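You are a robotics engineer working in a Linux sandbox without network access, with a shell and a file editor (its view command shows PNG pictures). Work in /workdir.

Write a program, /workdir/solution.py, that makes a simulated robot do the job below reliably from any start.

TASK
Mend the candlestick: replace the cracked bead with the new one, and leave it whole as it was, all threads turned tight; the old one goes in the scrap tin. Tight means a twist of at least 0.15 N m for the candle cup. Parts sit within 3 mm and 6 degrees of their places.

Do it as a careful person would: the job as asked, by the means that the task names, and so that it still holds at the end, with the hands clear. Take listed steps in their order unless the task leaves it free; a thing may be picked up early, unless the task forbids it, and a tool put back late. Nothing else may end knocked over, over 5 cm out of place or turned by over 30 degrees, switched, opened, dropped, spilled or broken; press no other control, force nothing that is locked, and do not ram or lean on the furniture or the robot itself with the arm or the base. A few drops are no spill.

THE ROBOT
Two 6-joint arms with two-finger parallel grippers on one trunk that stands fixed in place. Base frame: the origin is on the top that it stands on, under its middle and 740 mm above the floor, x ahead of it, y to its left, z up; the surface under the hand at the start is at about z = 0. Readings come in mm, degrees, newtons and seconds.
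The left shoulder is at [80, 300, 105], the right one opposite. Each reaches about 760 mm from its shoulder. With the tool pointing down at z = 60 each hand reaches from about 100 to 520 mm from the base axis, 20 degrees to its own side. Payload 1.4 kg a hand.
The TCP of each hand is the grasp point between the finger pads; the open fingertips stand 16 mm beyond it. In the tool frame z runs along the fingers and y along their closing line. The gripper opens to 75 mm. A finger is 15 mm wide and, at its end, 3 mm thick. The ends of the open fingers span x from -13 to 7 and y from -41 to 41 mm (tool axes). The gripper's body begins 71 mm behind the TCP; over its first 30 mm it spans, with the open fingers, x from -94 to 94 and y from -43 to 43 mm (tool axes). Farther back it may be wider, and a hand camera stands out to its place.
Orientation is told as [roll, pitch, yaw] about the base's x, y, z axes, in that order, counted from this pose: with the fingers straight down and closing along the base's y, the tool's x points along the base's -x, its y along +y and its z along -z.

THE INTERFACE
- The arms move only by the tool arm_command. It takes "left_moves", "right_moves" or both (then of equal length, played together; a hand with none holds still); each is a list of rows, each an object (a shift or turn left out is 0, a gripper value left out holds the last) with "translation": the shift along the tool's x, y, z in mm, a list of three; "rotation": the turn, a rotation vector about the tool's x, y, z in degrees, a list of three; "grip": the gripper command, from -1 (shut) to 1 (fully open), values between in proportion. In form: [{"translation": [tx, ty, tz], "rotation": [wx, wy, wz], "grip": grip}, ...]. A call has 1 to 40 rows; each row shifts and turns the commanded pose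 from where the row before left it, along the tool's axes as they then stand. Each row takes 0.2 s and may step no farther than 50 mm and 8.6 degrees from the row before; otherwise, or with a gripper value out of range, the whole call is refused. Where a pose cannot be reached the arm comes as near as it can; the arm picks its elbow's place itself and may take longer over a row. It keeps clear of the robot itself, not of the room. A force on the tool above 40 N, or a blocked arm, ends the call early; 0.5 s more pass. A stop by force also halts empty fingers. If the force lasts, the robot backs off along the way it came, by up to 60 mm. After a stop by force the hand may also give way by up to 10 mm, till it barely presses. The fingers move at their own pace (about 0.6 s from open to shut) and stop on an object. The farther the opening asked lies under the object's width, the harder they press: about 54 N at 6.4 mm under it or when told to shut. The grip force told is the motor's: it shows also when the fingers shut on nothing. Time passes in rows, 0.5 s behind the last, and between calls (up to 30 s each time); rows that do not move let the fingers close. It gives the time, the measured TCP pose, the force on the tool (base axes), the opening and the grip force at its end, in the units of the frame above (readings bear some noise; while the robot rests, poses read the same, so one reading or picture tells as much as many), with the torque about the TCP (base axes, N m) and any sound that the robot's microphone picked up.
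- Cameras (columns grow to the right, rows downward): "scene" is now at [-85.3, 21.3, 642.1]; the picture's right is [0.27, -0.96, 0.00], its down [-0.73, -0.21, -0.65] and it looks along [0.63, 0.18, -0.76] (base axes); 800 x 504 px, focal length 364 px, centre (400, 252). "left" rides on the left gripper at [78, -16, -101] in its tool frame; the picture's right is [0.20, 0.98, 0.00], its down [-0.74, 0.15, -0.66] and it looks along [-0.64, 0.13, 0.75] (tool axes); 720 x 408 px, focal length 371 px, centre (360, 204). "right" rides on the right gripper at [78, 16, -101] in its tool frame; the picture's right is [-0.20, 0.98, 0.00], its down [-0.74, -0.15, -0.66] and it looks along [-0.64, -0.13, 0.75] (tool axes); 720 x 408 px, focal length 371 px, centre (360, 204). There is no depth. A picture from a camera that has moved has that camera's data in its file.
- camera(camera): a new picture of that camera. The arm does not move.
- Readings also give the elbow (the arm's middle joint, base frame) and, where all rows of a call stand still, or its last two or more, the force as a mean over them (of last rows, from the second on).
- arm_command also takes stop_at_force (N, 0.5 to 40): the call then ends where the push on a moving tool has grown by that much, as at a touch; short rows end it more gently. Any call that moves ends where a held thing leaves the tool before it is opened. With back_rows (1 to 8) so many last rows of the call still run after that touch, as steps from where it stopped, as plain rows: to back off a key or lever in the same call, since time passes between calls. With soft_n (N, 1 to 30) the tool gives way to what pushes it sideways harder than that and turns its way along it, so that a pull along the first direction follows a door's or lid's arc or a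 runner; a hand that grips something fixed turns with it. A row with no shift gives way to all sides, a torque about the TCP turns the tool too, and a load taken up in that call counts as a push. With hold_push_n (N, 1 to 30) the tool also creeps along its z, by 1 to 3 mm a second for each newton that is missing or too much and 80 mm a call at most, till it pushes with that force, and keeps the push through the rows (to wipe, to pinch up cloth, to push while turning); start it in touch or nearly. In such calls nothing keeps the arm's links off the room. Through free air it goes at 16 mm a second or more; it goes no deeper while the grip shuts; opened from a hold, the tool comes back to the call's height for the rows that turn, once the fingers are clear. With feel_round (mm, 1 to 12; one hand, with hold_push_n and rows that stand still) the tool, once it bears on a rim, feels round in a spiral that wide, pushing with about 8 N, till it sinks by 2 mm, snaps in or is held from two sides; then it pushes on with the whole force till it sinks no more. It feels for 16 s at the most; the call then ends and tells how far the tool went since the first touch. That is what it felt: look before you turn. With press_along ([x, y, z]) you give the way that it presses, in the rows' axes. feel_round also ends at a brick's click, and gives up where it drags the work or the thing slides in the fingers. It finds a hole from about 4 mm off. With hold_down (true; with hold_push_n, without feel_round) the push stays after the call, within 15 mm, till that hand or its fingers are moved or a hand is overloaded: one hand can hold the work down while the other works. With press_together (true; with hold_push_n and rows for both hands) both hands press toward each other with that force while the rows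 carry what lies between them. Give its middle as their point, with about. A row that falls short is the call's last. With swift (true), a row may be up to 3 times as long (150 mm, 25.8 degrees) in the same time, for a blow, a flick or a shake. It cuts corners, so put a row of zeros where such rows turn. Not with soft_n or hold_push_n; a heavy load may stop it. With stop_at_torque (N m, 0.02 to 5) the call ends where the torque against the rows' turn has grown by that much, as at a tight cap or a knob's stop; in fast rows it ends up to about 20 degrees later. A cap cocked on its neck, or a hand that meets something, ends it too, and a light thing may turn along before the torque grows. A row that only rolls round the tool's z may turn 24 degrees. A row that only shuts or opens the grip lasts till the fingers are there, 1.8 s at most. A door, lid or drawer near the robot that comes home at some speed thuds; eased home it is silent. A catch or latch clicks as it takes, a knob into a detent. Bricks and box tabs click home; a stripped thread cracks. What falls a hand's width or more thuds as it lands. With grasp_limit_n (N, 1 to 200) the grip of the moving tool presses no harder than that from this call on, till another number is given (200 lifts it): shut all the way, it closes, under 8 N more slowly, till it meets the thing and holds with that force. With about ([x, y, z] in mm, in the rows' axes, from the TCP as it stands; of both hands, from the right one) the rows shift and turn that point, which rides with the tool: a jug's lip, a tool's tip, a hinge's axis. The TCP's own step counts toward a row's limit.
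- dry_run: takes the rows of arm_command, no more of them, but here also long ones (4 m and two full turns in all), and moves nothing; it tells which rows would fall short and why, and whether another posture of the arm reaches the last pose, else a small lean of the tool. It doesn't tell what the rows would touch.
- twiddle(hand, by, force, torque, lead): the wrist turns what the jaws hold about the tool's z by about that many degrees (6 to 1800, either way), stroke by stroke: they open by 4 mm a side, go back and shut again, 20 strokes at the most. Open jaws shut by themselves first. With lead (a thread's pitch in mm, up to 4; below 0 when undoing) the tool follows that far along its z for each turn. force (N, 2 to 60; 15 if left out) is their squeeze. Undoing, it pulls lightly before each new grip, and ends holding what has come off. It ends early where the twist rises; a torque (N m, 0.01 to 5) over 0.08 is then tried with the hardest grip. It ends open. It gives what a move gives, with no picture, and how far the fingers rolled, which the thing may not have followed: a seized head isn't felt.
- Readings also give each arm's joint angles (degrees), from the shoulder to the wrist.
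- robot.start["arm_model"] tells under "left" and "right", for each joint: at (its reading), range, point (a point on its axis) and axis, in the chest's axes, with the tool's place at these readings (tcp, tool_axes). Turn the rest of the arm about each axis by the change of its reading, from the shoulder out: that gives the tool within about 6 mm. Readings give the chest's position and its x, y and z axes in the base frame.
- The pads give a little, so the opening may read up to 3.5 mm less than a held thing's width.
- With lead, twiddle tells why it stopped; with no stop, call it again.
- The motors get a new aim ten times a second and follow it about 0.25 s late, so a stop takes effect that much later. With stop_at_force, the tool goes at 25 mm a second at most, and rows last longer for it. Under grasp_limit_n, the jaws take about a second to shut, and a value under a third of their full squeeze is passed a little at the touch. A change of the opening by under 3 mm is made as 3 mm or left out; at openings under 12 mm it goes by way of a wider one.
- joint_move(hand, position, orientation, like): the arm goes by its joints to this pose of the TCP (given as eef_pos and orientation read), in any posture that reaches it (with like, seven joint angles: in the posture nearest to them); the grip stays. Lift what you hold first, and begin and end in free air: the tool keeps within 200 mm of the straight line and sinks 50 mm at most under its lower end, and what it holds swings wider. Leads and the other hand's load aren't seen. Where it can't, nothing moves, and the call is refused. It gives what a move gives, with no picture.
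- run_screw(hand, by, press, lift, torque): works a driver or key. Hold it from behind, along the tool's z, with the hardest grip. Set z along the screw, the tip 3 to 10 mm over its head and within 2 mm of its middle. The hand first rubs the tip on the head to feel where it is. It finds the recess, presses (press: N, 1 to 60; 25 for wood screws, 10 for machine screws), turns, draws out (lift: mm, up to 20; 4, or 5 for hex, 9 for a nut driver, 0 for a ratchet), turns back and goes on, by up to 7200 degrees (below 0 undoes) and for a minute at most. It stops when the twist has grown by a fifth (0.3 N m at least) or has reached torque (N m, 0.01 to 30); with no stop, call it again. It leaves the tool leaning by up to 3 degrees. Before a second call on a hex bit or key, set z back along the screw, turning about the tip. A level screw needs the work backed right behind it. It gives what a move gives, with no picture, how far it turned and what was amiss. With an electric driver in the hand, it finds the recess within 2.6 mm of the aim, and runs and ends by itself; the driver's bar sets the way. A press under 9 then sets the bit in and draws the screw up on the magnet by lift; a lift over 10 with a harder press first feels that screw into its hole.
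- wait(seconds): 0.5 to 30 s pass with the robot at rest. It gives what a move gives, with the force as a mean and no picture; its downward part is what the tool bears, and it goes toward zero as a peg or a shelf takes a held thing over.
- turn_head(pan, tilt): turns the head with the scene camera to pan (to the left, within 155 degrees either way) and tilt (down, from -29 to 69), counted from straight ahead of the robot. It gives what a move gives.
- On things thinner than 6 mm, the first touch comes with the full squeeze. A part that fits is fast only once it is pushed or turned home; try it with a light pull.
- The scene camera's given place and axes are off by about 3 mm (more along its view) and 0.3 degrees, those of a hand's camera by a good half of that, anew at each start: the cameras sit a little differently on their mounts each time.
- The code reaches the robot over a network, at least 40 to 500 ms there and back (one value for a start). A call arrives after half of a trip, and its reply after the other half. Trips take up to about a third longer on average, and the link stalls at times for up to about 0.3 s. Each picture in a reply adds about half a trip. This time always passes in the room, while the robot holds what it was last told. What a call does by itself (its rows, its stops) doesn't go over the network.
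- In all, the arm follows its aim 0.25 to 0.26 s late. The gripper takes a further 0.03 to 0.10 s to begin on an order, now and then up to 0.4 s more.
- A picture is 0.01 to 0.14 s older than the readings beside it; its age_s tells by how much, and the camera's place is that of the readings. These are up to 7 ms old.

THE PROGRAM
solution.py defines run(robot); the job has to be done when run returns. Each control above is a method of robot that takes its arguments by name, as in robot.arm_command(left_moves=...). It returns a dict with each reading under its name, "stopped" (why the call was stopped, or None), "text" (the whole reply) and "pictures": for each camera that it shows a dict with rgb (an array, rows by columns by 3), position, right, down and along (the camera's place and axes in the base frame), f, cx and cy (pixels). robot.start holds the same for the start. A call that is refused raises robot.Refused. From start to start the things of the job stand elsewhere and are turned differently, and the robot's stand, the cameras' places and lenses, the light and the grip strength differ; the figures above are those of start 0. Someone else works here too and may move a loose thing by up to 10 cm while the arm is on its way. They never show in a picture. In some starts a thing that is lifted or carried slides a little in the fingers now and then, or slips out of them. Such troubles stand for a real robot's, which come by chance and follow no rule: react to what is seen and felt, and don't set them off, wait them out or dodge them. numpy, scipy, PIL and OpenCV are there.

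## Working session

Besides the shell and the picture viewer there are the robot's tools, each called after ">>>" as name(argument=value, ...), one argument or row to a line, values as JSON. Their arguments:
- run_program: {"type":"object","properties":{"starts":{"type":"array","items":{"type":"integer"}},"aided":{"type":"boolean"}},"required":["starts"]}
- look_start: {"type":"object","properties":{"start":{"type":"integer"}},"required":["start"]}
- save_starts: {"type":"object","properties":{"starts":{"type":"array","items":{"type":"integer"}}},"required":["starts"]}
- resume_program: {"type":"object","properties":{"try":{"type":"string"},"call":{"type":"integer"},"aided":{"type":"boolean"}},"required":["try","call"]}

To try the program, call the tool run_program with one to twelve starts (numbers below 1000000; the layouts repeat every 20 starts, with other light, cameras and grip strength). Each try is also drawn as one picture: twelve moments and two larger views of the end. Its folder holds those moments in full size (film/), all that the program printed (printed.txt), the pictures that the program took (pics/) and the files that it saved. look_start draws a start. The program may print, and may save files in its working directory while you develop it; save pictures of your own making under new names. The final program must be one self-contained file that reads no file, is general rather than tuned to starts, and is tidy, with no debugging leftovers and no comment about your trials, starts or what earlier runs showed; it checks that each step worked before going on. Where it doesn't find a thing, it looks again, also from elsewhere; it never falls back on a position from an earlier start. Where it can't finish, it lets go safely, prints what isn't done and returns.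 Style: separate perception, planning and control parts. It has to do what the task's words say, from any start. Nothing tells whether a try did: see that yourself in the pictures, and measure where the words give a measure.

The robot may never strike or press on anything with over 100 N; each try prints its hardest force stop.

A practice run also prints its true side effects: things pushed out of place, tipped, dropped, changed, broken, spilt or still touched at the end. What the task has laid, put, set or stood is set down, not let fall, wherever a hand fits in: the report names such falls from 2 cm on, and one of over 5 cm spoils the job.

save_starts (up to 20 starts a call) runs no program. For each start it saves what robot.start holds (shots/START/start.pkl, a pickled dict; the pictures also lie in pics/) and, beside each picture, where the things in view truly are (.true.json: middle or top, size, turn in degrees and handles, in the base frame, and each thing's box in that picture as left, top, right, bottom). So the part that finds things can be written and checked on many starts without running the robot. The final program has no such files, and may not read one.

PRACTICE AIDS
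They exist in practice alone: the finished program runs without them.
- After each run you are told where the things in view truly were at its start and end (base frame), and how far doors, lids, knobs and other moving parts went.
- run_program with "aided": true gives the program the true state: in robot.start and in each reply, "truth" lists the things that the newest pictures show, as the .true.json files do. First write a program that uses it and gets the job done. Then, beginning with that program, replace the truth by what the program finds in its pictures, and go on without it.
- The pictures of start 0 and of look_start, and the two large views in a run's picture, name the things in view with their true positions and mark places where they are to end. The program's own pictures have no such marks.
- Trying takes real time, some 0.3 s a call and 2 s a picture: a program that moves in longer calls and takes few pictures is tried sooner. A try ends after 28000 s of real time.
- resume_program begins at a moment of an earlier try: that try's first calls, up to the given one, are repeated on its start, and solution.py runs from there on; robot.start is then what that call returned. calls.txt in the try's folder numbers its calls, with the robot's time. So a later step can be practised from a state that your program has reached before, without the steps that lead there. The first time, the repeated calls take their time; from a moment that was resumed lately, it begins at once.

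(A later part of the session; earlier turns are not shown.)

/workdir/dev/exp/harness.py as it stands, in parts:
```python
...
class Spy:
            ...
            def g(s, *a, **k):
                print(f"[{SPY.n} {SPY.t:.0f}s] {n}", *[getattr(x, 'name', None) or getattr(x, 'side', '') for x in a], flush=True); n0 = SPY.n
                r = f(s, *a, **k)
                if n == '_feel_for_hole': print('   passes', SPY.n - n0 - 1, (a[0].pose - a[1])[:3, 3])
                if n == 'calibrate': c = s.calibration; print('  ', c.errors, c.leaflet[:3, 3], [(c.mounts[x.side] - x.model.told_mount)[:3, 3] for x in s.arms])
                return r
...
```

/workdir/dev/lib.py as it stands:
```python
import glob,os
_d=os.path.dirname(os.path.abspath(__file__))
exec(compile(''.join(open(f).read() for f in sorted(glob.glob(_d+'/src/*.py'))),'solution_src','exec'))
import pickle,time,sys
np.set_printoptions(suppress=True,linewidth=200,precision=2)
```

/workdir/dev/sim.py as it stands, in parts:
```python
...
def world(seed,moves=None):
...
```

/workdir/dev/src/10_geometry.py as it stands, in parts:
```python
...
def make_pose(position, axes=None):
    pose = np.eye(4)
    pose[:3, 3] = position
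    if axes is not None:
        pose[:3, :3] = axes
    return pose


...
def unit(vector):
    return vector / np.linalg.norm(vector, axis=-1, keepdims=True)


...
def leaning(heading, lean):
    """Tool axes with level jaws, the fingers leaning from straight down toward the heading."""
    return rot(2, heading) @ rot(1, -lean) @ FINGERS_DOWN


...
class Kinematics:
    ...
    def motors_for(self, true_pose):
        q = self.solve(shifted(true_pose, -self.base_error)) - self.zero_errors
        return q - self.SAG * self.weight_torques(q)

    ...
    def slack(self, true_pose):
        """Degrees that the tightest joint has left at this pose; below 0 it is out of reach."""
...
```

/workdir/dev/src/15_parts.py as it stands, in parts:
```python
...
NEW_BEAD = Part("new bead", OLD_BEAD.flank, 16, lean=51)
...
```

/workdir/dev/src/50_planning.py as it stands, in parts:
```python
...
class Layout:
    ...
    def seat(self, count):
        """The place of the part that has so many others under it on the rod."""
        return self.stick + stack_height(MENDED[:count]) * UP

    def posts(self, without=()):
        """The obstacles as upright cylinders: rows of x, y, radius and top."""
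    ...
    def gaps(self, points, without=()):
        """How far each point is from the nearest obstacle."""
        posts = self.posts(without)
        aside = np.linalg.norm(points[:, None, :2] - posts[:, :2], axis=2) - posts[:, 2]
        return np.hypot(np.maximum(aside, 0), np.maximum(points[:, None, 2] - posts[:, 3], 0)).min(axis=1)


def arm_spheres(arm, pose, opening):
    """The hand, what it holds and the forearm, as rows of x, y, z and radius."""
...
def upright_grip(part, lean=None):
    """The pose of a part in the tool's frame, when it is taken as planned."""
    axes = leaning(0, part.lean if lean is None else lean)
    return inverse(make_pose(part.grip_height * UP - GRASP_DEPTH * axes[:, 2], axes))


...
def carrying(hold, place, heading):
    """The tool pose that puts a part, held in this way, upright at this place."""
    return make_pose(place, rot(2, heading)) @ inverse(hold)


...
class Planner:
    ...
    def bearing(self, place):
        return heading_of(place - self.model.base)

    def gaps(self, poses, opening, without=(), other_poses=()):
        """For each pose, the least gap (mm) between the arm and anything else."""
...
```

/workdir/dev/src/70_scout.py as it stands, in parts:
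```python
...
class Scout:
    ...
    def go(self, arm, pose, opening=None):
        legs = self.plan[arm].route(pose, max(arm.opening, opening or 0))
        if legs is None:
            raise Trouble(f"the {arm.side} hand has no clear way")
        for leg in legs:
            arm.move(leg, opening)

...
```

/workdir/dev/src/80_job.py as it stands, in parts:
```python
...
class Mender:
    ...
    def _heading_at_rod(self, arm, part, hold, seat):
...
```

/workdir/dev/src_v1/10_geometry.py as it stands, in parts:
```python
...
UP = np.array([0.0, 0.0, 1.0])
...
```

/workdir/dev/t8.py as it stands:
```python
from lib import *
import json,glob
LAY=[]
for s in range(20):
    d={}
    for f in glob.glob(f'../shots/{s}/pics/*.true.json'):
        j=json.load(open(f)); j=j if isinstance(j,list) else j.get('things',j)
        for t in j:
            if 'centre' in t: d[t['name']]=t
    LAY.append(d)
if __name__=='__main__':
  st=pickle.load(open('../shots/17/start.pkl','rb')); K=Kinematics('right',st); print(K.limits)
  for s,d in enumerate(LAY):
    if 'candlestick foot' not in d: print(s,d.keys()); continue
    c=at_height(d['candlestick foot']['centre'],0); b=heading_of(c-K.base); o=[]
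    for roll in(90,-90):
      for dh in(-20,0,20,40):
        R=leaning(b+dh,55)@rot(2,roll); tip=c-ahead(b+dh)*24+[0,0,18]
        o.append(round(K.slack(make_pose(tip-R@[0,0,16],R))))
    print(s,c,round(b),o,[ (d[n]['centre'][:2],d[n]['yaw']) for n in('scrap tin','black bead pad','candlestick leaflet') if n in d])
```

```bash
                raise
            return True
        return False

    def settle(self''')
sub(f,'''    def _start_afresh(self):''','''    def grips(self, part):
        """Whether the closed jaws stand as wide as this part."""
        return -6 < self.opening - 2 * part.radius < 3

    def _start_afresh(self):''')
P
cat > src/70_scout.py <<'E'
# ======================================================================================
# Control, part 2: moving the cameras about, to keep the layout up to date.
# ======================================================================================


class Scout:
    """Calibrates the arms, takes them from place to place and looks for things."""

    GOOD_FIT = 0.3

    def __init__(self, robot):
        self.robot = robot
        self.left, self.right = self.arms = [Arm(robot, side) for side in ("left", "right")]
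        self.calibration = None
        self.layout = Layout(None, Tabletop(), list(AS_FOUND), {})
        self.plan = {arm: Planner(arm, other, self.layout) for arm, other in (self.arms, self.arms[::-1])}

    def calibrate(self):
        """Both hands photograph the leaflet from many poses, high above everything on the table."""
        for arm in self.arms:
            arm.line(make_pose(arm.pose[:3, 3] + (-50, 25 * arm.model.sign, 60), leaning(0, 22)), 25)
            arm.move(self.plan[arm].swing(arm.goal_pose, self.plan[arm].high_pose(35)), arm.FULL_OPENING)
        self.robot.turn_head(pan=5, tilt=50)
        for attempt in range(3):
            self.calibration = Calibration({arm.side: arm.model for arm in self.arms}, self._scene_picture())
            for arm in self.arms:
                planner = self.plan[arm]
                for pose in planner.calibration_poses(np.random.default_rng(attempt)):
                    arm.move(planner.swing(arm.goal_pose, pose))
                    self.calibration.add(arm.side, *arm.snapshot())
                arm.move(planner.swing(arm.goal_pose, planner.high_pose(35)))
            self.calibration.locate_cameras()
            if self.calibration.locate_leaflet():
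                self.calibration.refine()
                if min(self.calibration.refine().values()) >= 6:
                    self.layout.leaflet = self.calibration.leaflet
                    return
        raise Trouble("the arms could not be calibrated on the leaflet")

    def survey(self):
        """Finds the candlestick, the tin and the new bead, and takes the table's height from the foot."""
        self._search_stick()
        self.locate_tin()
        self._search_new_bead()
        self.layout.pad = at_height(self.layout.loose[NEW_BEAD][:3, 3], 0)
        self.locate_stick(self.left, depth=16)
        self.calibration.lower_world(self.layout.stick[2])
        self.layout.stick[2] = 0
        self.layout.tabletop.add(self._scene_view())

    def go(self, arm, pose, opening=None):
        legs = self.plan[arm].route(pose, max(arm.opening, opening or 0))
        if legs is None:
            raise Trouble(f"the {arm.side} hand has no clear way")
        for leg in legs:
            arm.move(leg, opening)

    def rest(self, arm):
        pose = self.plan[arm].high_pose(35)
        if np.abs(pose - arm.goal_pose).max() > 20:
            self.go(arm, pose)

    def edges(self, view):
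        """The edges in a view, but for those that the arms cover."""
        spheres = np.vstack([arm_spheres(arm, arm.pose, arm.opening) for arm in self.arms])
        return Edges(view, covered_by(view, spheres))

    def locate_stick(self, arm, depth=5):
        """Measures where the candlestick stands; gives the views that it was measured in."""
        profile = stack_profile(self.layout.threaded)
        for _ in range(3):
            edges = self._look_at(arm, at_height(self.layout.stick, 85), 290, (22, 34), ["stack"])
            pose, score = fit_outline(profile, make_pose(at_height(self.layout.stick, 0)), edges, (15, 15, depth))
            if score > self.GOOD_FIT:
                self.layout.stick = pose[:3, 3]
                return edges
            self._search_stick()
        raise Trouble("the candlestick was not found")

    def confirm_stick(self, arm):
        """Corrects the candlestick's place by a look from where the hand is."""
        layout, edges = self.layout, self.edges(arm.look())
        pose, score = sight(stack_profile(layout.threaded), make_pose(layout.stick), edges, (12, 12, 6))
        if score < self.GOOD_FIT:
            raise Trouble("the candlestick is not where it was")
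        layout.stick = pose[:3, 3]
        return edges

    def locate_part(self, arm, part):
        """Measures where a loose part stands."""
        pose = self.layout.loose[part]
        edges = self._look_at(arm, part.middle(pose), 260, (32, 44, 22), [part])
        pose, score = fit_outline(part.profile, pose, edges, (15, 15, 10))
        self._note_part(part, pose, score)

    def confirm_part(self, arm, part):
        """Corrects a loose part's place by a look from where the hand is."""
        self._note_part(part, *sight(part.profile, self.layout.loose[part], self.edges(arm.look()), (12, 12, 4)))

    def _note_part(self, part, pose, score):
        if score < self.GOOD_FIT:
            del self.layout.loose[part]
            raise Trouble(f"the {part.name} is not where it was")
        self.layout.loose[part] = pose

    def measure_hold(self, arm, watcher):
        """Measures where the held part is from the rod, in two views that each show both."""
        for camera in (arm, watcher):
            view = camera.look()
            sight(stack_profile(self.layout.threaded), make_pose(self.layout.stick), self.edges(view), (12, 8, 6))
            sight(arm.held.profile, arm.pose @ arm.hold, Edges(view), (10, 0, 8))

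    def find_part(self, part):
        if part is NEW_BEAD:
            self._search_new_bead()
            self.locate_part(self.left, part)
        else:
            for view in self._overviews(self.left):
                pass
            raise Trouble(f"the {part.name} was not found")

    def locate_tin(self):
        for view in self._overviews(self.right):
            place = find_tin(view, self.layout.leaflet)
            if place is not None:
                self.layout.tin = place
                return
        raise Trouble("the scrap tin was not found")

    def _search_stick(self):
        for view in self._overviews(self.left):
            pose, score = search_outline(stack_profile(self.layout.threaded), [self.edges(view)], WORK_AREA, 45)
            if score > self.GOOD_FIT:
                self.layout.stick = pose[:3, 3]
                return
        raise Trouble("the candlestick was not found")

    def _search_new_bead(self):
        layout = self.layout
        for view in self._overviews(self.left):
            old = view.on_level(view.project(layout.stick + 50 * UP), 20)
            for place in find_green_beads(view, layout.leaflet):
                if min(apart(place, old), apart(place, layout.tin) - 30) > 30:
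                    layout.loose[NEW_BEAD] = make_pose(at_height(place, 6))
                    return
        raise Trouble("the new bead was not found")

    def _look_at(self, arm, target, distance, dips, without):
        edges = []
        for pose in self.plan[arm].look_poses(target, distance, dips, without):
            self.go(arm, pose, arm.FULL_OPENING)
            edges.append(self.edges(arm.look()))
        if not edges:
            raise Trouble(f"the {arm.side} camera has no place to look from")
        return edges

    def _overviews(self, arm):
        """Wide views of the table: from the head, and from a hand for as long as more are wanted."""
        yield self._scene_view()
        for pose in self.plan[arm].overview_poses():
            self.go(arm, pose)
            yield arm.look()
            yield self._scene_view()

    def _scene_picture(self):
        return self.robot.camera(camera="scene")["pictures"]["scene"]

    def _scene_view(self):
        view = self.calibration.scene_view(self._scene_picture())
        self.layout.tabletop.add(view)
        return view
E
cat > src/80_job.py <<'E'
# ======================================================================================
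# Control, part 3: the job.
# ======================================================================================


class Mender:
    """Takes the candlestick down to its cracked bead and builds it up again with the new one."""

    SQUEEZE = 30.0                                # N
    CLEAR_OF_ROD = ROD_TOP + 22
    SNUG, TIGHT = 0.12, 0.24                      # N m
    MOST_TROUBLES = 3

    def __init__(self, robot):
        self.robot, self.scout = robot, Scout(robot)
        self.left, self.right = self.arms = self.scout.arms
        self.layout, self.plan, self.go = self.scout.layout, self.scout.plan, self.scout.go
        self.scrapped = self.tight = self.done = False

    def mend(self):
        self.scout.calibrate()
        self.scout.survey()
        self.carry_on()

    def carry_on(self):
        troubles = 0
        while not self.done and troubles < self.MOST_TROUBLES:
            try:
                self.next_step()
            except (Trouble, self.robot.Refused) as trouble:
                print(f"Trouble: {trouble}.")
                troubles += 1
                self.recover()

    def next_step(self):
        threaded, loose = self.layout.threaded, self.layout.loose
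        wanted = None if OLD_BEAD in threaded or CUP in threaded else MENDED[len(threaded)]
        holder = next((arm for arm in self.arms if arm.held), None)
        missing = [part for part in [*MENDED, *[OLD_BEAD] * (not self.scrapped)] if part not in [*threaded, *loose]]
        if holder and holder.held is OLD_BEAD:
            self.put_in_tin(holder)
        elif holder and holder.held is wanted and self._held_fit_for_rod(holder):
            self.thread_on(holder)
        elif holder:
            self.park(holder)
        elif missing:
            self.scout.find_part(missing[0])
        elif threaded == AS_FOUND:
            self.unscrew_cup()
        elif OLD_BEAD in threaded:
            self.take_from_rod(self.right if threaded == [OLD_BEAD] else self.left)
        elif not self.scrapped:
            self.take_from_table(OLD_BEAD)
        elif wanted:
            self.take_from_table(wanted)
        elif not self.tight:
            self.tighten_cup()
        else:
            self.inspect()

    def recover(self):
        """Brings both hands out into the open, and looks again at the candlestick."""
        for arm in self.arms:
            if arm.held and not arm.grips(arm.held):
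                arm.held = None
            if arm.way_out is not None:
                if not arm.held and arm.opening > 10:
                    arm.set_jaws(arm.opening + 25)
                self._leave(arm)
        free = next(arm for arm in self.arms if not arm.held)
        self.scout.rest(self.plan[free].other)
        self.scout.locate_stick(free)

    def inspect(self):
        self.scout.locate_stick(self.left)
        self.scout.rest(self.left)
        self.scout.locate_tin()
        self.done = True

    # ---- taking and letting go

    def take_from_rod(self, arm):
        threaded = self.layout.threaded
        part, count = threaded[-1], len(threaded) - 1
        self.scout.rest(self.plan[arm].other)
        hold = upright_grip(part)
        heading = self._heading_at_rod(arm, part, hold, self.layout.seat(count))
        self.go(arm, backed_off(carrying(hold, self.layout.seat(count), heading), *OFF_ROD), jaw_opening(part))
        edges = self.scout.confirm_stick(arm)
        if not sits_on_rod(part, self.layout.seat(count), [edges]):
            raise Trouble(f"the {part.name} is not on the rod")
        self._grasp(arm, part, make_pose(self.layout.seat(count), rot(2, heading)), hold)
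        self._lift_off_rod(arm, heading, 4)

    def take_from_table(self, part):
        arm = self.left
        self.scout.rest(self.plan[arm].other)
        if part is NEW_BEAD:
            self.scout.locate_part(arm, part)
        for lean in (part.lean, 20):
            hold = upright_grip(part, lean)
            heading = self._heading_on_table(arm, part, hold, self.layout.loose[part][:3, 3])
            if heading is not None:
                break
        else:
            raise Trouble(f"the hand has no room at the {part.name}")
        self.go(arm, backed_off(carrying(hold, self.layout.loose[part][:3, 3], heading), *OFF_TABLE), jaw_opening(part))
        self.scout.confirm_part(arm, part)
        self._grasp(arm, part, make_pose(self.layout.loose[part][:3, 3], rot(2, heading)), hold)
        del self.layout.loose[part]
        arm.way_out = shifted(arm.goal_pose, 45 * UP)
        self._leave(arm, 6)
        self._check_grip(arm)

    def park(self, arm):
        part = arm.held
        spot = self.plan[arm].parking_spot(part)
        if spot is None:
            raise Trouble(f"there is no place to put the {part.name}")
        pose = carrying(arm.hold, spot, self.plan[arm].bearing(spot))
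        self.go(arm, shifted(pose, 45 * UP))
        self._set_down(arm, pose, OFF_TABLE, jaw_opening(part))
        self.layout.loose[part] = make_pose(spot)
        self._leave(arm)
        self.scout.confirm_part(arm, part)

    def put_in_tin(self, arm):
        self.scout.locate_tin()
        place, hold = self.layout.tin + 5 * UP, upright_grip(arm.held, 25)
        heading = self._heading_on_table(arm, arm.held, hold, place, ["tin"])
        if heading is None:
            raise Trouble("the hand has no room at the scrap tin")
        pose = carrying(hold, place, heading)
        self.go(arm, backed_off(pose, 40, 55))
        if not shows_tin(self.scout.edges(arm.look()), place):
            raise Trouble("the scrap tin is not where it was")
        self._set_down(arm, pose, (20, 60), arm.opening + 12)
        self.scrapped = True
        self._leave(arm)

    def thread_on(self, arm):
        part, layout, watcher = arm.held, self.layout, self.plan[arm].other
        count = len(layout.threaded)
        heading = self._heading_at_rod(arm, part, arm.hold, layout.seat(count))

        def over_foot(height):
            return carrying(arm.hold, layout.stick + height * UP, heading)

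        self.go(arm, over_foot(self.CLEAR_OF_ROD))
        seated = carrying(arm.hold, layout.seat(count), heading)
        watch = self.plan[watcher].watch_pose([seated, backed_off(seated, *OFF_ROD)])
        if watch is None:
            raise Trouble("the rod cannot be watched from the side")
        self.go(watcher, watch, watcher.FULL_OPENING)
        self._check_grip(arm)
        arm.way_out = arm.goal_pose
        arm.line(over_foot(ROD_TOP + 9), 4)
        self.scout.measure_hold(arm, watcher)
        arm.line(over_foot(ROD_TOP + 3), 2)
        self._feel_for_hole(arm, over_foot(ROD_TOP))
        if part is CUP:
            self.scout.measure_hold(arm, watcher)
        seated = over_foot(stack_height(layout.threaded) + (THREAD_TURNS * THREAD_PITCH if part is CUP else 0))
        arm.push(shifted(seated, -2 * UP), 4)
        self._check_grip(arm)
        if arm.pose[2, 3] > seated[2, 3] + 4:
            raise Trouble(f"the {part.name} did not go down the rod")
        layout.threaded.append(part)
        self._let_go(arm, OFF_ROD, jaw_opening(part))
        self._leave(arm)
        if part is not CUP and not sits_on_rod(part, layout.seat(count), [self.scout.confirm_stick(arm)]):
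            raise Trouble(f"the {part.name} is not on the rod")

    def _feel_for_hole(self, arm, on_tip):
        """Rubs the held part lightly to and fro over the rod's tip until it sinks on to the rod."""
        arm.follow([on_tip] * 2, press=[2, 4])
        angle, offset = heading_of(arm.pose[:3, 3] - on_tip[:3, 3]), np.zeros(3)
        for count, turn in enumerate([180, 160, 140, 170, 120] * 4):
            if arm.pose[2, 3] < on_tip[2, 3] - (3.2 if arm.held is CUP else 6):
                return
            angle += turn
            end = shifted(on_tip, (4 + count / 10) * ahead(angle))
            arm.push(shifted(end, offset), 2.5, press=4)
            offset += 0.3 * at_height(end[:3, 3] - arm.pose[:3, 3], 0)
        raise Trouble(f"the {arm.held.name} did not find the rod")

    def _held_fit_for_rod(self, arm):
        """Whether the fingers lean from the part's axis about as they must at the rod."""
        return abs(np.degrees(np.arccos(-arm.hold[2, 2])) - arm.held.lean) < 8

    def _heading_at_rod(self, arm, part, hold, seat):
        def poses_for(heading):
            seated = carrying(hold, seat, heading)
            return [seated, backed_off(seated, *OFF_ROD), carrying(hold, at_height(seat, self.CLEAR_OF_ROD), heading)]
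        heading = self.plan[arm].best_heading(seat, poses_for, jaw_opening(part), ["stack"])
        if heading is None:
            raise Trouble("the hand has no room at the candlestick")
        return heading

    def _heading_on_table(self, arm, part, hold, place, without=()):
        def poses_for(heading):
            return [carrying(hold, place, heading), backed_off(carrying(hold, place, heading), *OFF_TABLE)]
        return self.plan[arm].best_heading(place, poses_for, jaw_opening(part), ["table", part, *without])

    def _grasp(self, arm, part, part_pose, hold):
        pose, arm.way_out = part_pose @ inverse(hold), arm.goal_pose
        away = arm.goal_pose[:3, 3] - pose[:3, 3]
        away -= pose[:3, 1] * (away @ pose[:3, 1])
        arm.line(shifted(pose, 0.6 * away))
        arm.line(shifted(pose, 0.2 * away))
        arm.line(pose, 3)
        arm.settle(1.2)
        self._close_on(arm, part, part_pose)

    def _close_on(self, arm, part, part_pose):
        hold = inverse(arm.pose) @ part_pose
        self._squeeze(arm, part, self.SQUEEZE)
        hold[1, 3] -= apply(hold, part.grip_height * UP)[1]
        arm.held, arm.hold = part, hold

    def _squeeze(self, arm, part, force):
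        """The jaws are not told to shut all the way, lest they seize the rod if the part slips out."""
        arm.set_jaws(2 * part.radius - 11, force)
        if not arm.grips(part):
            raise Trouble(f"the jaws missed the {part.name}")

    def _check_grip(self, arm):
        if not arm.grips(arm.held):
            raise Trouble(f"the {arm.held.name} slipped out of the jaws")

    def _lift_off_rod(self, arm, heading, step):
        self.layout.threaded.pop()
        arm.way_out = carrying(arm.hold, self.layout.stick + self.CLEAR_OF_ROD * UP, heading)
        self._leave(arm, step)
        self._check_grip(arm)

    def _set_down(self, arm, pose, stand_off, opening):
        arm.way_out = arm.goal_pose
        arm.line(shifted(pose, 10 * UP), 7)
        self._check_grip(arm)
        arm.push(shifted(pose, -3 * UP), 1.5)
        self._let_go(arm, stand_off, opening)

    def _let_go(self, arm, stand_off, opening):
        arm.set_jaws(opening)
        arm.held, arm.way_out = None, backed_off(arm.goal_pose, *stand_off)

    def _leave(self, arm, step=8):
        arm.push(arm.way_out, step)
        arm.way_out = None

    # ---- the cup's thread

    def unscrew_cup(self):
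        arm = self.left
        self._hold_foot(14)
        first, last = self._reach_for_cup(0)
        turned = rise = 0
        while turned < THREAD_TURNS * 360 + 60:
            self._regrip_cup(first, rise, self.SQUEEZE)
            turned += last - first
            rise = min(turned / 360, THREAD_TURNS) * THREAD_PITCH
            arm.follow(blend(arm.goal_pose, cup_grip(self.layout.stick, last, rise), 10, 7))
        self._close_on(arm, CUP, make_pose(self.layout.seat(len(MENDED) - 1) + rise * UP, rot(2, last)))
        self._lift_off_rod(arm, last, 2)
        self._release_foot()

    def tighten_cup(self):
        arm = self.left
        self._hold_foot(20)
        first, last = self._reach_for_cup(THREAD_TURNS * THREAD_PITCH)
        turned, snug = 0, False
        while not self.tight:
            if turned > (THREAD_TURNS + 2) * 360:
                raise Trouble("the candle cup does not get tight")
            rise = max(THREAD_TURNS - turned / 360, 0) * THREAD_PITCH
            self._regrip_cup(last, rise, 200)
            poses = blend(arm.goal_pose, cup_grip(self.layout.stick, first, rise), 10, 2.5 if snug else 6)
            stopped = arm.turn_against(poses, 4, self.TIGHT if snug else self.SNUG)
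            turned += last - heading_of(arm.pose[:3, 2])
            self.tight, snug = snug and stopped, stopped
        self._release_cup(0)
        self._release_foot()

    def _reach_for_cup(self, rise):
        """Brings the open jaws round the cup, and gives the first and last heading of a stroke."""
        arm, stroke = self.left, self.plan[self.left].stroke()
        if stroke is None:
            raise Trouble("the hand has no room to turn the candle cup")
        middle = np.mean(stroke)
        self.go(arm, backed_off(cup_grip(self.layout.stick, middle, rise), *OFF_ROD), 55)
        self.scout.confirm_stick(arm)
        arm.way_out = arm.goal_pose
        arm.line(cup_grip(self.layout.stick, middle, rise), 6)
        return stroke

    def _regrip_cup(self, heading, rise, force):
        self.left.set_jaws(50)
        self.left.move(blend(self.left.goal_pose, cup_grip(self.layout.stick, heading, rise), 10, 7.5))
        self._squeeze(self.left, CUP, force)

    def _release_cup(self, rise):
        arm = self.left
        arm.set_jaws(50)
        arm.move(blend(arm.goal_pose, cup_grip(self.layout.stick, heading_of(arm.way_out[:3, 2]), rise), 10, 7.5))
        self._leave(arm)

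    def _hold_foot(self, force):
        arm = self.right
        self.scout.rest(self.left)
        stick = self.layout.stick
        heading = self.plan[arm].best_heading(
            stick, lambda h: [foot_press(stick, h, 24, 40), foot_press(stick, h, 75, 80)], 0, ["stack"],
            offsets=range(-20, 61, 10), usual=30)
        if heading is None:
            raise Trouble("the right hand has no room at the foot")
        self.go(arm, foot_press(stick, heading, 75, 80), 0)
        self.scout.confirm_stick(arm)
        stick, arm.way_out = self.layout.stick, arm.goal_pose
        arm.line(foot_press(stick, heading, 32, 42))
        arm.line(foot_press(stick, heading, 24, 28), 4)
        arm.settle(1.2)
        arm.push(foot_press(stick, heading), 3)
        arm.follow([arm.goal_pose] * 6, press=np.linspace(0, force, 6))

    def _release_foot(self):
        arm = self.right
        arm.follow([arm.goal_pose] * 4, press=[10, 6, 3, 0])
        arm.push(backed_off(arm.goal_pose, 5, 15), 5)
        self._leave(arm)
        self.scout.rest(arm)


def run(robot):
    Mender(robot).mend()
E
cat > sim.py <<'E'
"""Offline planner test: a kinematic robot, with perception replaced by the layout's truth."""
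from t8 import *
import traceback
class Fake:
    class Refused(Exception): pass
    def __init__(s,seed):
        s.start=dict(pickle.load(open(f'../shots/{seed%20}/start.pkl','rb'))); s.r=dict(s.start,stopped=None,text=''); s.calls=0; s.rows=0; s.pics=0
        s.P={k:read_tool_pose(s.start,k) for k in('left','right')}; s.M=None; s.turn=0
    def arm_command(s,left_moves=None,right_moves=None,**kw):
        k='left' if left_moves else 'right'; s.calls+=1; r=dict(s.r,stopped=None); h0=heading_of(s.P[k][:3,2])
        for row in left_moves or right_moves:
            s.rows+=1; s.P[k]=s.P[k]@make_pose(row.get('translation',[0,0,0]),from_rotvec(row.get('rotation',[0,0,0])))
            if 'grip' in row: r[k+'_grip_width']=(row['grip']+1)*37.5+(10 if 'grasp_limit_n' in kw else 0)
        if 'stop_at_torque' in kw:
            s.turn+=abs(h0-heading_of(s.P[k][:3,2]))
            if s.turn>1460: r['stopped']='torque'
        r[k+'_eef_pos']=s.P[k][:3,3]; r[k+'_orientation']=Rotation.from_matrix(s.P[k][:3,:3]@FINGERS_DOWN).as_euler('xyz',degrees=True); s.r=r; return r
def world(seed,moves=None):
    d=LAY[seed%20]; R=Fake(seed); M=Mender(R); S=M.scout; lay=M.layout; t=d['candlestick leaflet']
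    lay.leaflet=make_pose(t['centre'],rot(2,t['yaw']+90)@rot(1,30)@np.array([[0,0,1],[-1,0,0],[0,-1,0.]]))
    T=lay.tabletop; T.bare[:]=(T.points[...,1]<(535 if seed%20==9 else 605))&(T.points[...,0]<640)&(T.points[...,0]>-50)
    g=lambda n,z=0: at_height(d[n]['centre'],z)+(moves or {}).get(n,0)
    lay.loose[NEW_BEAD]=make_pose(g('black bead pad',8)); lay.stick,lay.tin,lay.pad=g('candlestick foot'),g('scrap tin'),g('black bead pad')
    def look(): R.pics+=1
    for a in S.arms:
        a.look=look; a.friction=a.FRICTION=np.full(6,1e-3); a.BACKLASH=np.zeros(6); a._give=lambda m:np.zeros(6)
        a.move(S.plan[a].swing(a.goal_pose,S.plan[a].high_pose(35)))
    S.edges=lambda v:None; S.locate_tin=lambda:None; S.measure_hold=lambda a,w:(look(),look()); M._feel_for_hole=lambda a,p:None
    return R,M
fit_outline=lambda prof,pose,*a,**k:(pose,.6); sight=fit_outline; sits_on_rod=shows_tin=lambda *a:True
import lib
for n in('fit_outline','sight','sits_on_rod','shows_tin'): setattr(lib,n,globals()[n])
def one(seed,moves=None):
    R,M=world(seed,moves); t0=time.time(); notes=[]; slow=[]
    for a,p in M.plan.items():
        def wrap(p=p,f=p.route,w=p.watch_pose,st=p.stroke):
            def route(g,o):
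                t=time.time(); r=f(g,o); slow.append((round(time.time()-t,1),len(r or []),round(min(p.gaps([g],o)[0],99)))); return r
            def watch(o):
                r=w(o)
                if r is not None: notes.append(round(heading_of(r[:3,2])-heading_of(o[0][:3,2])))
                return r
            def stroke():
                r=st(); notes.append(r and ('stroke',round(r[1]-r[0]))); return r
            p.route,p.watch_pose,p.stroke=route,watch,stroke
        wrap()
    try:
        M.scout.locate_stick(M.left); n=0
        while not M.done:
            M.next_step(); n+=1; assert n<60
        res='ok'
    except Trouble as e: res=f'FAIL {e} threaded {len(M.layout.threaded)} '+' '.join(f.name for f in traceback.extract_tb(e.__traceback__)[2:4])
    print(seed,M.layout.stick[:2],res,R.calls,R.rows,R.pics,notes,'slowest',max(slow),'legs',max(s[1] for s in slow),'gap',min(s[2] for s in slow),round(time.time()-t0),flush=True)
if __name__=='__main__':
    for s in map(int,sys.argv[1:]): one(s)
E
(OMP_NUM_THREADS=1 python sim.py 0 1 2 3 4 5 6 7 8 9 > /tmp/s1 2>&1 &  OMP_NUM_THREADS=1 python sim.py 10 11 12 13 14 15 16 17 18 19 > /tmp/s2 2>&1; wait); cat /tmp/s1 /tmp/s2
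```

```text
0 [310. 150.] ok 347 3079 52 [('stroke', 100), 110, 110, 100, 110, 110, 120, 110, ('stroke', 100)] slowest (0.3, 2, 41) legs 2 gap 20 8
1 [226. -52.] ok 349 3092 52 [('stroke', 100), 110, 110, 100, 110, 110, 120, 110, ('stroke', 100)] slowest (0.7, 2, 21) legs 2 gap 21 11
Traceback (most recent call last):
  File "/workdir/dev/sim.py", line 55, in <module>
    for s in map(int,sys.argv[1:]): one(s)
                                    ~~~^^^
  File "/workdir/dev/sim.py", line 53, in one
    print(seed,M.layout.stick[:2],res,R.calls,R.rows,R.pics,notes,'slowest',max(slow),'legs',max(s[1] for s in slow),'gap',min(s[2] for s in slow),round(time.time()-t0),flush=True)
                                                                            ~~~^^^^^^
ValueError: max() iterable argument is empty
10 [179.  68.] FAIL the rod cannot be watched from the side threaded 0 thread_on 171 1474 20 [('stroke', 100)] slowest (0.3, 2, 47) legs 2 gap 5 6
11 [202.  73.] FAIL the rod cannot be watched from the side threaded 1 thread_on 182 1617 24 [('stroke', 100), 110] slowest (0.3, 2, 47) legs 2 gap 20 6
12 [235.  59.] ok 362 3195 55 [('stroke', 100), 110, 110, 100, 110, 100, 120, 110, ('stroke', 100)] slowest (0.7, 3, 21) legs 3 gap 2 11
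13 [342. 137.] ok 341 3062 52 [('stroke', 100), 110, 110, 100, 110, 110, 120, 110, ('stroke', 100)] slowest (0.1, 2, 45) legs 2 gap 21 4
14 [294. 161.] ok 348 3091 52 [('stroke', 100), 110, 110, 100, 110, 110, 120, 110, ('stroke', 100)] slowest (0.2, 2, 36) legs 2 gap 10 5
15 [179.   0.] ok 381 3085 52 [('stroke', 80), 130, 130, 130, 130, 130, 130, 130, ('stroke', 80)] slowest (0.2, 2, 28) legs 2 gap 19 5
16 [384. 106.] ok 346 3044 52 [('stroke', 100), 110, 110, 100, 110, 110, 120, 110, ('stroke', 100)] slowest (0.2, 2, 45) legs 2 gap 16 8
17 [280.  71.] ok 345 3025 52 [('stroke', 100), 110, 110, 100, 110, 110, 120, 110, ('stroke', 100)] slowest (0.3, 2, 45) legs 2 gap 21 9
18 [390.  93.] ok 342 3046 52 [('stroke', 100), 110, 110, 100, 110, 110, 120, 110, ('stroke', 100)] slowest (0.3, 2, 27) legs 2 gap 12 8
solution_src:752: RuntimeWarning: Mean of empty slice.
numpy/_core/_methods.py:144: RuntimeWarning: invalid value encountered in scalar divide
  ret = ret.dtype.type(ret / rcount)
19 [322.  50.] FAIL there is no place to put the lower collar threaded 1 park 135 1167 14 [('stroke', 100)] slowest (0.3, 2, 45) legs 2 gap 21 5
```

```bash
cd /workdir/dev; sed -i "s/'slowest',max(slow),'legs',max(s\[1\] for s in slow),'gap',min(s\[2\] for s in slow)/'slowest',max(slow or [0]),'legs',max([s[1] for s in slow]+[0]),'gap',min([s[2] for s in slow]+[99])/" sim.py; cat > t19.py <<'E'
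from sim import *
def why(P,pose,others=()):
    sp=arm_spheres(P.arm,pose,75); lay=P.layout; posts=lay.posts()
    aside=np.linalg.norm(sp[:,None,:2]-posts[:,:2],axis=2)-posts[:,2]; g=np.hypot(np.maximum(aside,0),np.maximum(sp[:,None,2]-posts[:,3],0))-sp[:,3:4]
    i,j=np.unravel_index(g.argmin(),g.shape)
    return f'slack {P.model.slack(pose):.0f} q {P.model.motors_for(pose).round()} post {g.min():.0f} sphere {i} {posts[j].round()} all {P.gaps([pose],75,(),others)[0]:.0f}'
R,M=world(10); L,Rt=M.arms; lay=M.layout; lay.threaded=[]; L.held=NEW_BEAD; L.hold=upright_grip(NEW_BEAD)
h=M._heading_at_rod(L,NEW_BEAD,L.hold,lay.seat(0)); print(h); M.go(L,carrying(L.hold,lay.stick+192*UP,h)); seated=carrying(L.hold,lay.seat(0),h)
P=M.plan[Rt]; eye=P.model.mount[:3,3]
for rel in range(70,170,15):
  for dip in(12,24,36):
    ax=leaning(h+rel,57-dip); pose=make_pose(lay.stick+150*UP-ax@(eye+240*unit(np.array([5.5,0,14.7])-eye)),ax)
    print(rel,dip,why(P,pose,[seated]))
R,M=world(2); lay=M.layout; P=M.plan[M.left]; eye=P.model.mount[:3,3]
for off in range(-85,86,28):
  for dip in(22,34,46):
    ax=leaning(P.bearing(lay.stick)+off,57-dip); pose=make_pose(lay.stick+85*UP-ax@(eye+290*unit(np.array([5.5,0,14.7])-eye)),ax)
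    print(off,dip,why(P,pose))
print(P.model.limits)
for s,d in enumerate(LAY): print(s,[d[n]['centre'][:2] for n in('candlestick foot','scrap tin','black bead pad','candlestick leaflet')])
E
python t19.py
```

```text
-92.84530467084066
70 12 slack -47 q [ 97.  57.  14. 135. 128. 129.] post -42 sphere 43 [  0.   0.  50. 650.] all -42
70 24 slack -41 q [ 92.  52.  14. 129. 120. 119.] post -42 sphere 44 [  0.   0.  50. 650.] all -42
70 36 slack -37 q [ 86.  48.  14. 125. 110. 110.] post -10 sphere 44 [  0.   0.  50. 650.] all -59
85 12 slack -34 q [100.  47.  28. 122. 133. 114.] post -42 sphere 44 [  0.   0.  50. 650.] all -42
85 24 slack -37 q [ 94.  49.  14. 125. 122. 104.] post -42 sphere 44 [  0.   0.  50. 650.] all -42
85 36 slack -34 q [ 87.  45.  14. 122. 111.  95.] post -14 sphere 44 [  0.   0.  50. 650.] all -45
100 12 slack -7 q [102.  23.  66.  95. 135.  96.] post -42 sphere 45 [  0.   0.  50. 650.] all -42
100 24 slack -10 q [ 95.  24.  55.  98. 123.  87.] post -42 sphere 46 [  0.   0.  50. 650.] all -42
100 36 slack -18 q [ 87.  30.  40. 106. 111.  79.] post -15 sphere 45 [  0.   0.  50. 650.] all -46
115 12 slack 13 q [102.   7.  87.  75. 134.  76.] post -42 sphere 13 [  0.   0.  50. 650.] all -42
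115 24 slack 5 q [ 94.  11.  74.  83. 121.  69.] post -42 sphere 13 [  0.   0.  50. 650.] all -42
115 36 slack -6 q [ 87.  19.  57.  94. 109.  63.] post -20 sphere 15 [  0.   0.  50. 650.] all -37
130 12 slack 29 q [ 99.  -8. 103.  59. 129.  53.] post -42 sphere 13 [  0.   0.  50. 650.] all -42
130 24 slack 16 q [ 92.  -0.  87.  72. 117.  50.] post -37 sphere 13 [  0.   0.  50. 650.] all -37
130 36 slack 2 q [ 84.  11.  68.  86. 105.  45.] post -20 sphere 15 [  0.   0.  50. 650.] all -28
145 12 slack 40 q [ 92. -20. 114.  48. 117.  31.] post -15 sphere 38 [  0.   0.  50. 650.] all -15
145 24 slack 24 q [ 86.  -9.  96.  64. 108.  30.] post -13 sphere 38 [  0.   0.  50. 650.] all -13
145 36 slack 7 q [ 81.   5.  75.  81. 100.  27.] post 1 sphere 16 [  0.   0.  50. 650.] all -25
160 12 slack 45 q [ 81. -27. 120.  43. 100.  10.] post 7 sphere 38 [  0.   0.  50. 650.] all 7
160 24 slack 28 q [ 78. -14. 100.  60.  96.   9.] post 7 sphere 38 [  0.   0.  50. 650.] all 7
160 36 slack 10 q [76.  2. 79. 78. 93.  9.] post 14 sphere 38 [  0.   0.  50. 650.] all -23
-85 22 slack -23 q [  -3.    4.   94.  107.   66. -141.] post 103 sphere 41 [193. 152.  17. 199.] all 103
-85 34 slack -17 q [   7.   -5.   94.  105.   71. -128.] post 88 sphere 41 [193. 152.  17. 199.] all 88
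-85 46 slack -14 q [  21.  -12.   93.  102.   80. -112.] post 68 sphere 33 [193. 152.  17. 199.] all 68
-57 22 slack -16 q [ -17.  -15.  111.  104.   61. -128.] post 64 sphere 18 [ 60. 300.  60. 110.] all 64
-57 34 slack -13 q [  -0.  -21.  106.  101.   68. -107.] post 81 sphere 18 [ 60. 300.  60. 110.] all 81
-57 46 slack -12 q [ 22. -22. 100. 100.  79. -83.] post 68 sphere 33 [193. 152.  17. 199.] all 68
-29 22 slack -20 q [ -33.  -37.  123.  108.   57. -114.] post 36 sphere 18 [ 60. 300.  60. 110.] all 36
-29 34 slack -10 q [  4. -39. 114.  98.  68. -72.] post 64 sphere 18 [ 60. 300.  60. 110.] all 64
-29 46 slack -10 q [ 34. -31. 104.  98.  82. -43.] post 68 sphere 33 [193. 152.  17. 199.] all 68
-1 22 slack -31 q [158. -52. 126. 119. 123. 113.] post 37 sphere 30 [ 60. 300.  60. 110.] all 37
-1 34 slack -2 q [ 65. -49. 116.  90.  96.  14.] post 67 sphere 30 [ 60. 300.  60. 110.] all 67
-1 46 slack -8 q [ 56. -32. 105.  96.  91.   7.] post 68 sphere 33 [193. 152.  17. 199.] all 68
27 22 slack -13 q [125. -32. 121. 101. 124. 107.] post 41 sphere 30 [ 60. 300.  60. 110.] all 41
27 34 slack -7 q [ 97. -33. 112.  95. 112.  75.] post 70 sphere 30 [ 60. 300.  60. 110.] all 70
27 46 slack -8 q [ 72. -26. 102.  96.  99.  50.] post 68 sphere 33 [193. 152.  17. 199.] all 68
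55 22 slack -12 q [109. -11. 108. 100. 121. 121.] post -0 sphere 47 [  0.   0.  50. 650.] all -0
55 34 slack -10 q [ 94. -16. 102.  98. 113. 102.] post 22 sphere 16 [  0.   0.  50. 650.] all 22
55 46 slack -10 q [ 75. -16.  96.  98. 101.  82.] post 14 sphere 16 [  0.   0.  50. 650.] all 14
83 22 slack -18 q [ 95.   8.  90. 106. 116. 136.] post -42 sphere 13 [  0.   0.  50. 650.] all -42
83 34 slack -15 q [ 85.  -0.  89. 103. 110. 122.] post -20 sphere 15 [  0.   0.  50. 650.] all -20
83 46 slack -12 q [ 72.  -6.  89. 100. 101. 107.] post -19 sphere 16 [  0.   0.  50. 650.] all -19
[[-148.  173.]
 [ -88.  118.]
 [   2.  175.]
 [ -88.   88.]
 [   2.  178.]
 [-118.  118.]]
0 [[310.0, 150.0], [304.0, -136.0], [328.0, 350.0], [611.0, 62.0]]
1 [[226.0, -52.0], [285.0, -207.0], [277.0, 211.0], [518.0, -7.0]]
2 [[193.0, 152.0], [332.0, -65.0], [256.0, 341.0], [553.0, 174.0]]
3 [[127.0, 107.0], [204.0, -48.0], [199.0, 367.0], [470.0, 174.0]]
4 [[243.0, 39.0], [316.0, -184.0], [297.0, 199.0], [587.0, 88.0]]
5 [[313.0, 192.0], [259.0, -103.0], [313.0, 305.0], [540.0, 163.0]]
6 [[342.0, 126.0], [330.0, -94.0], [332.0, 270.0], [579.0, 89.0]]
7 [[318.0, 116.0], [263.0, -79.0], [332.0, 298.0], [562.0, 90.0]]
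8 [[206.0, 147.0], [313.0, -186.0], [332.0, 226.0], [603.0, 23.0]]
9 [[168.0, 94.0], [332.0, -237.0], [294.0, 138.0], [564.0, -68.0]]
10 [[179.0, 68.0], [263.0, -135.0], [237.0, 334.0], [522.0, 2.0]]
11 [[202.0, 73.0], [323.0, -113.0], [275.0, 310.0], [534.0, 188.0]]
12 [[235.0, 59.0], [223.0, -110.0], [205.0, 332.0], [495.0, 72.0]]
13 [[342.0, 137.0], [266.0, -119.0], [274.0, 251.0], [543.0, 103.0]]
14 [[294.0, 161.0], [277.0, -188.0], [255.0, 282.0], [522.0, -37.0]]
15 [[179.0, 0.0], [313.0, -180.0], [299.0, 230.0], [597.0, 31.0]]
16 [[384.0, 106.0], [317.0, -98.0], [304.0, 286.0], [594.0, 30.0]]
17 [[280.0, 71.0], [322.0, -234.0], [303.0, 229.0], [566.0, 67.0]]
18 [[390.0, 93.0], [313.0, -137.0], [296.0, 288.0], [597.0, 101.0]]
19 [[322.0, 50.0], [197.0, -137.0], [232.0, 313.0], [511.0, 117.0]]
```

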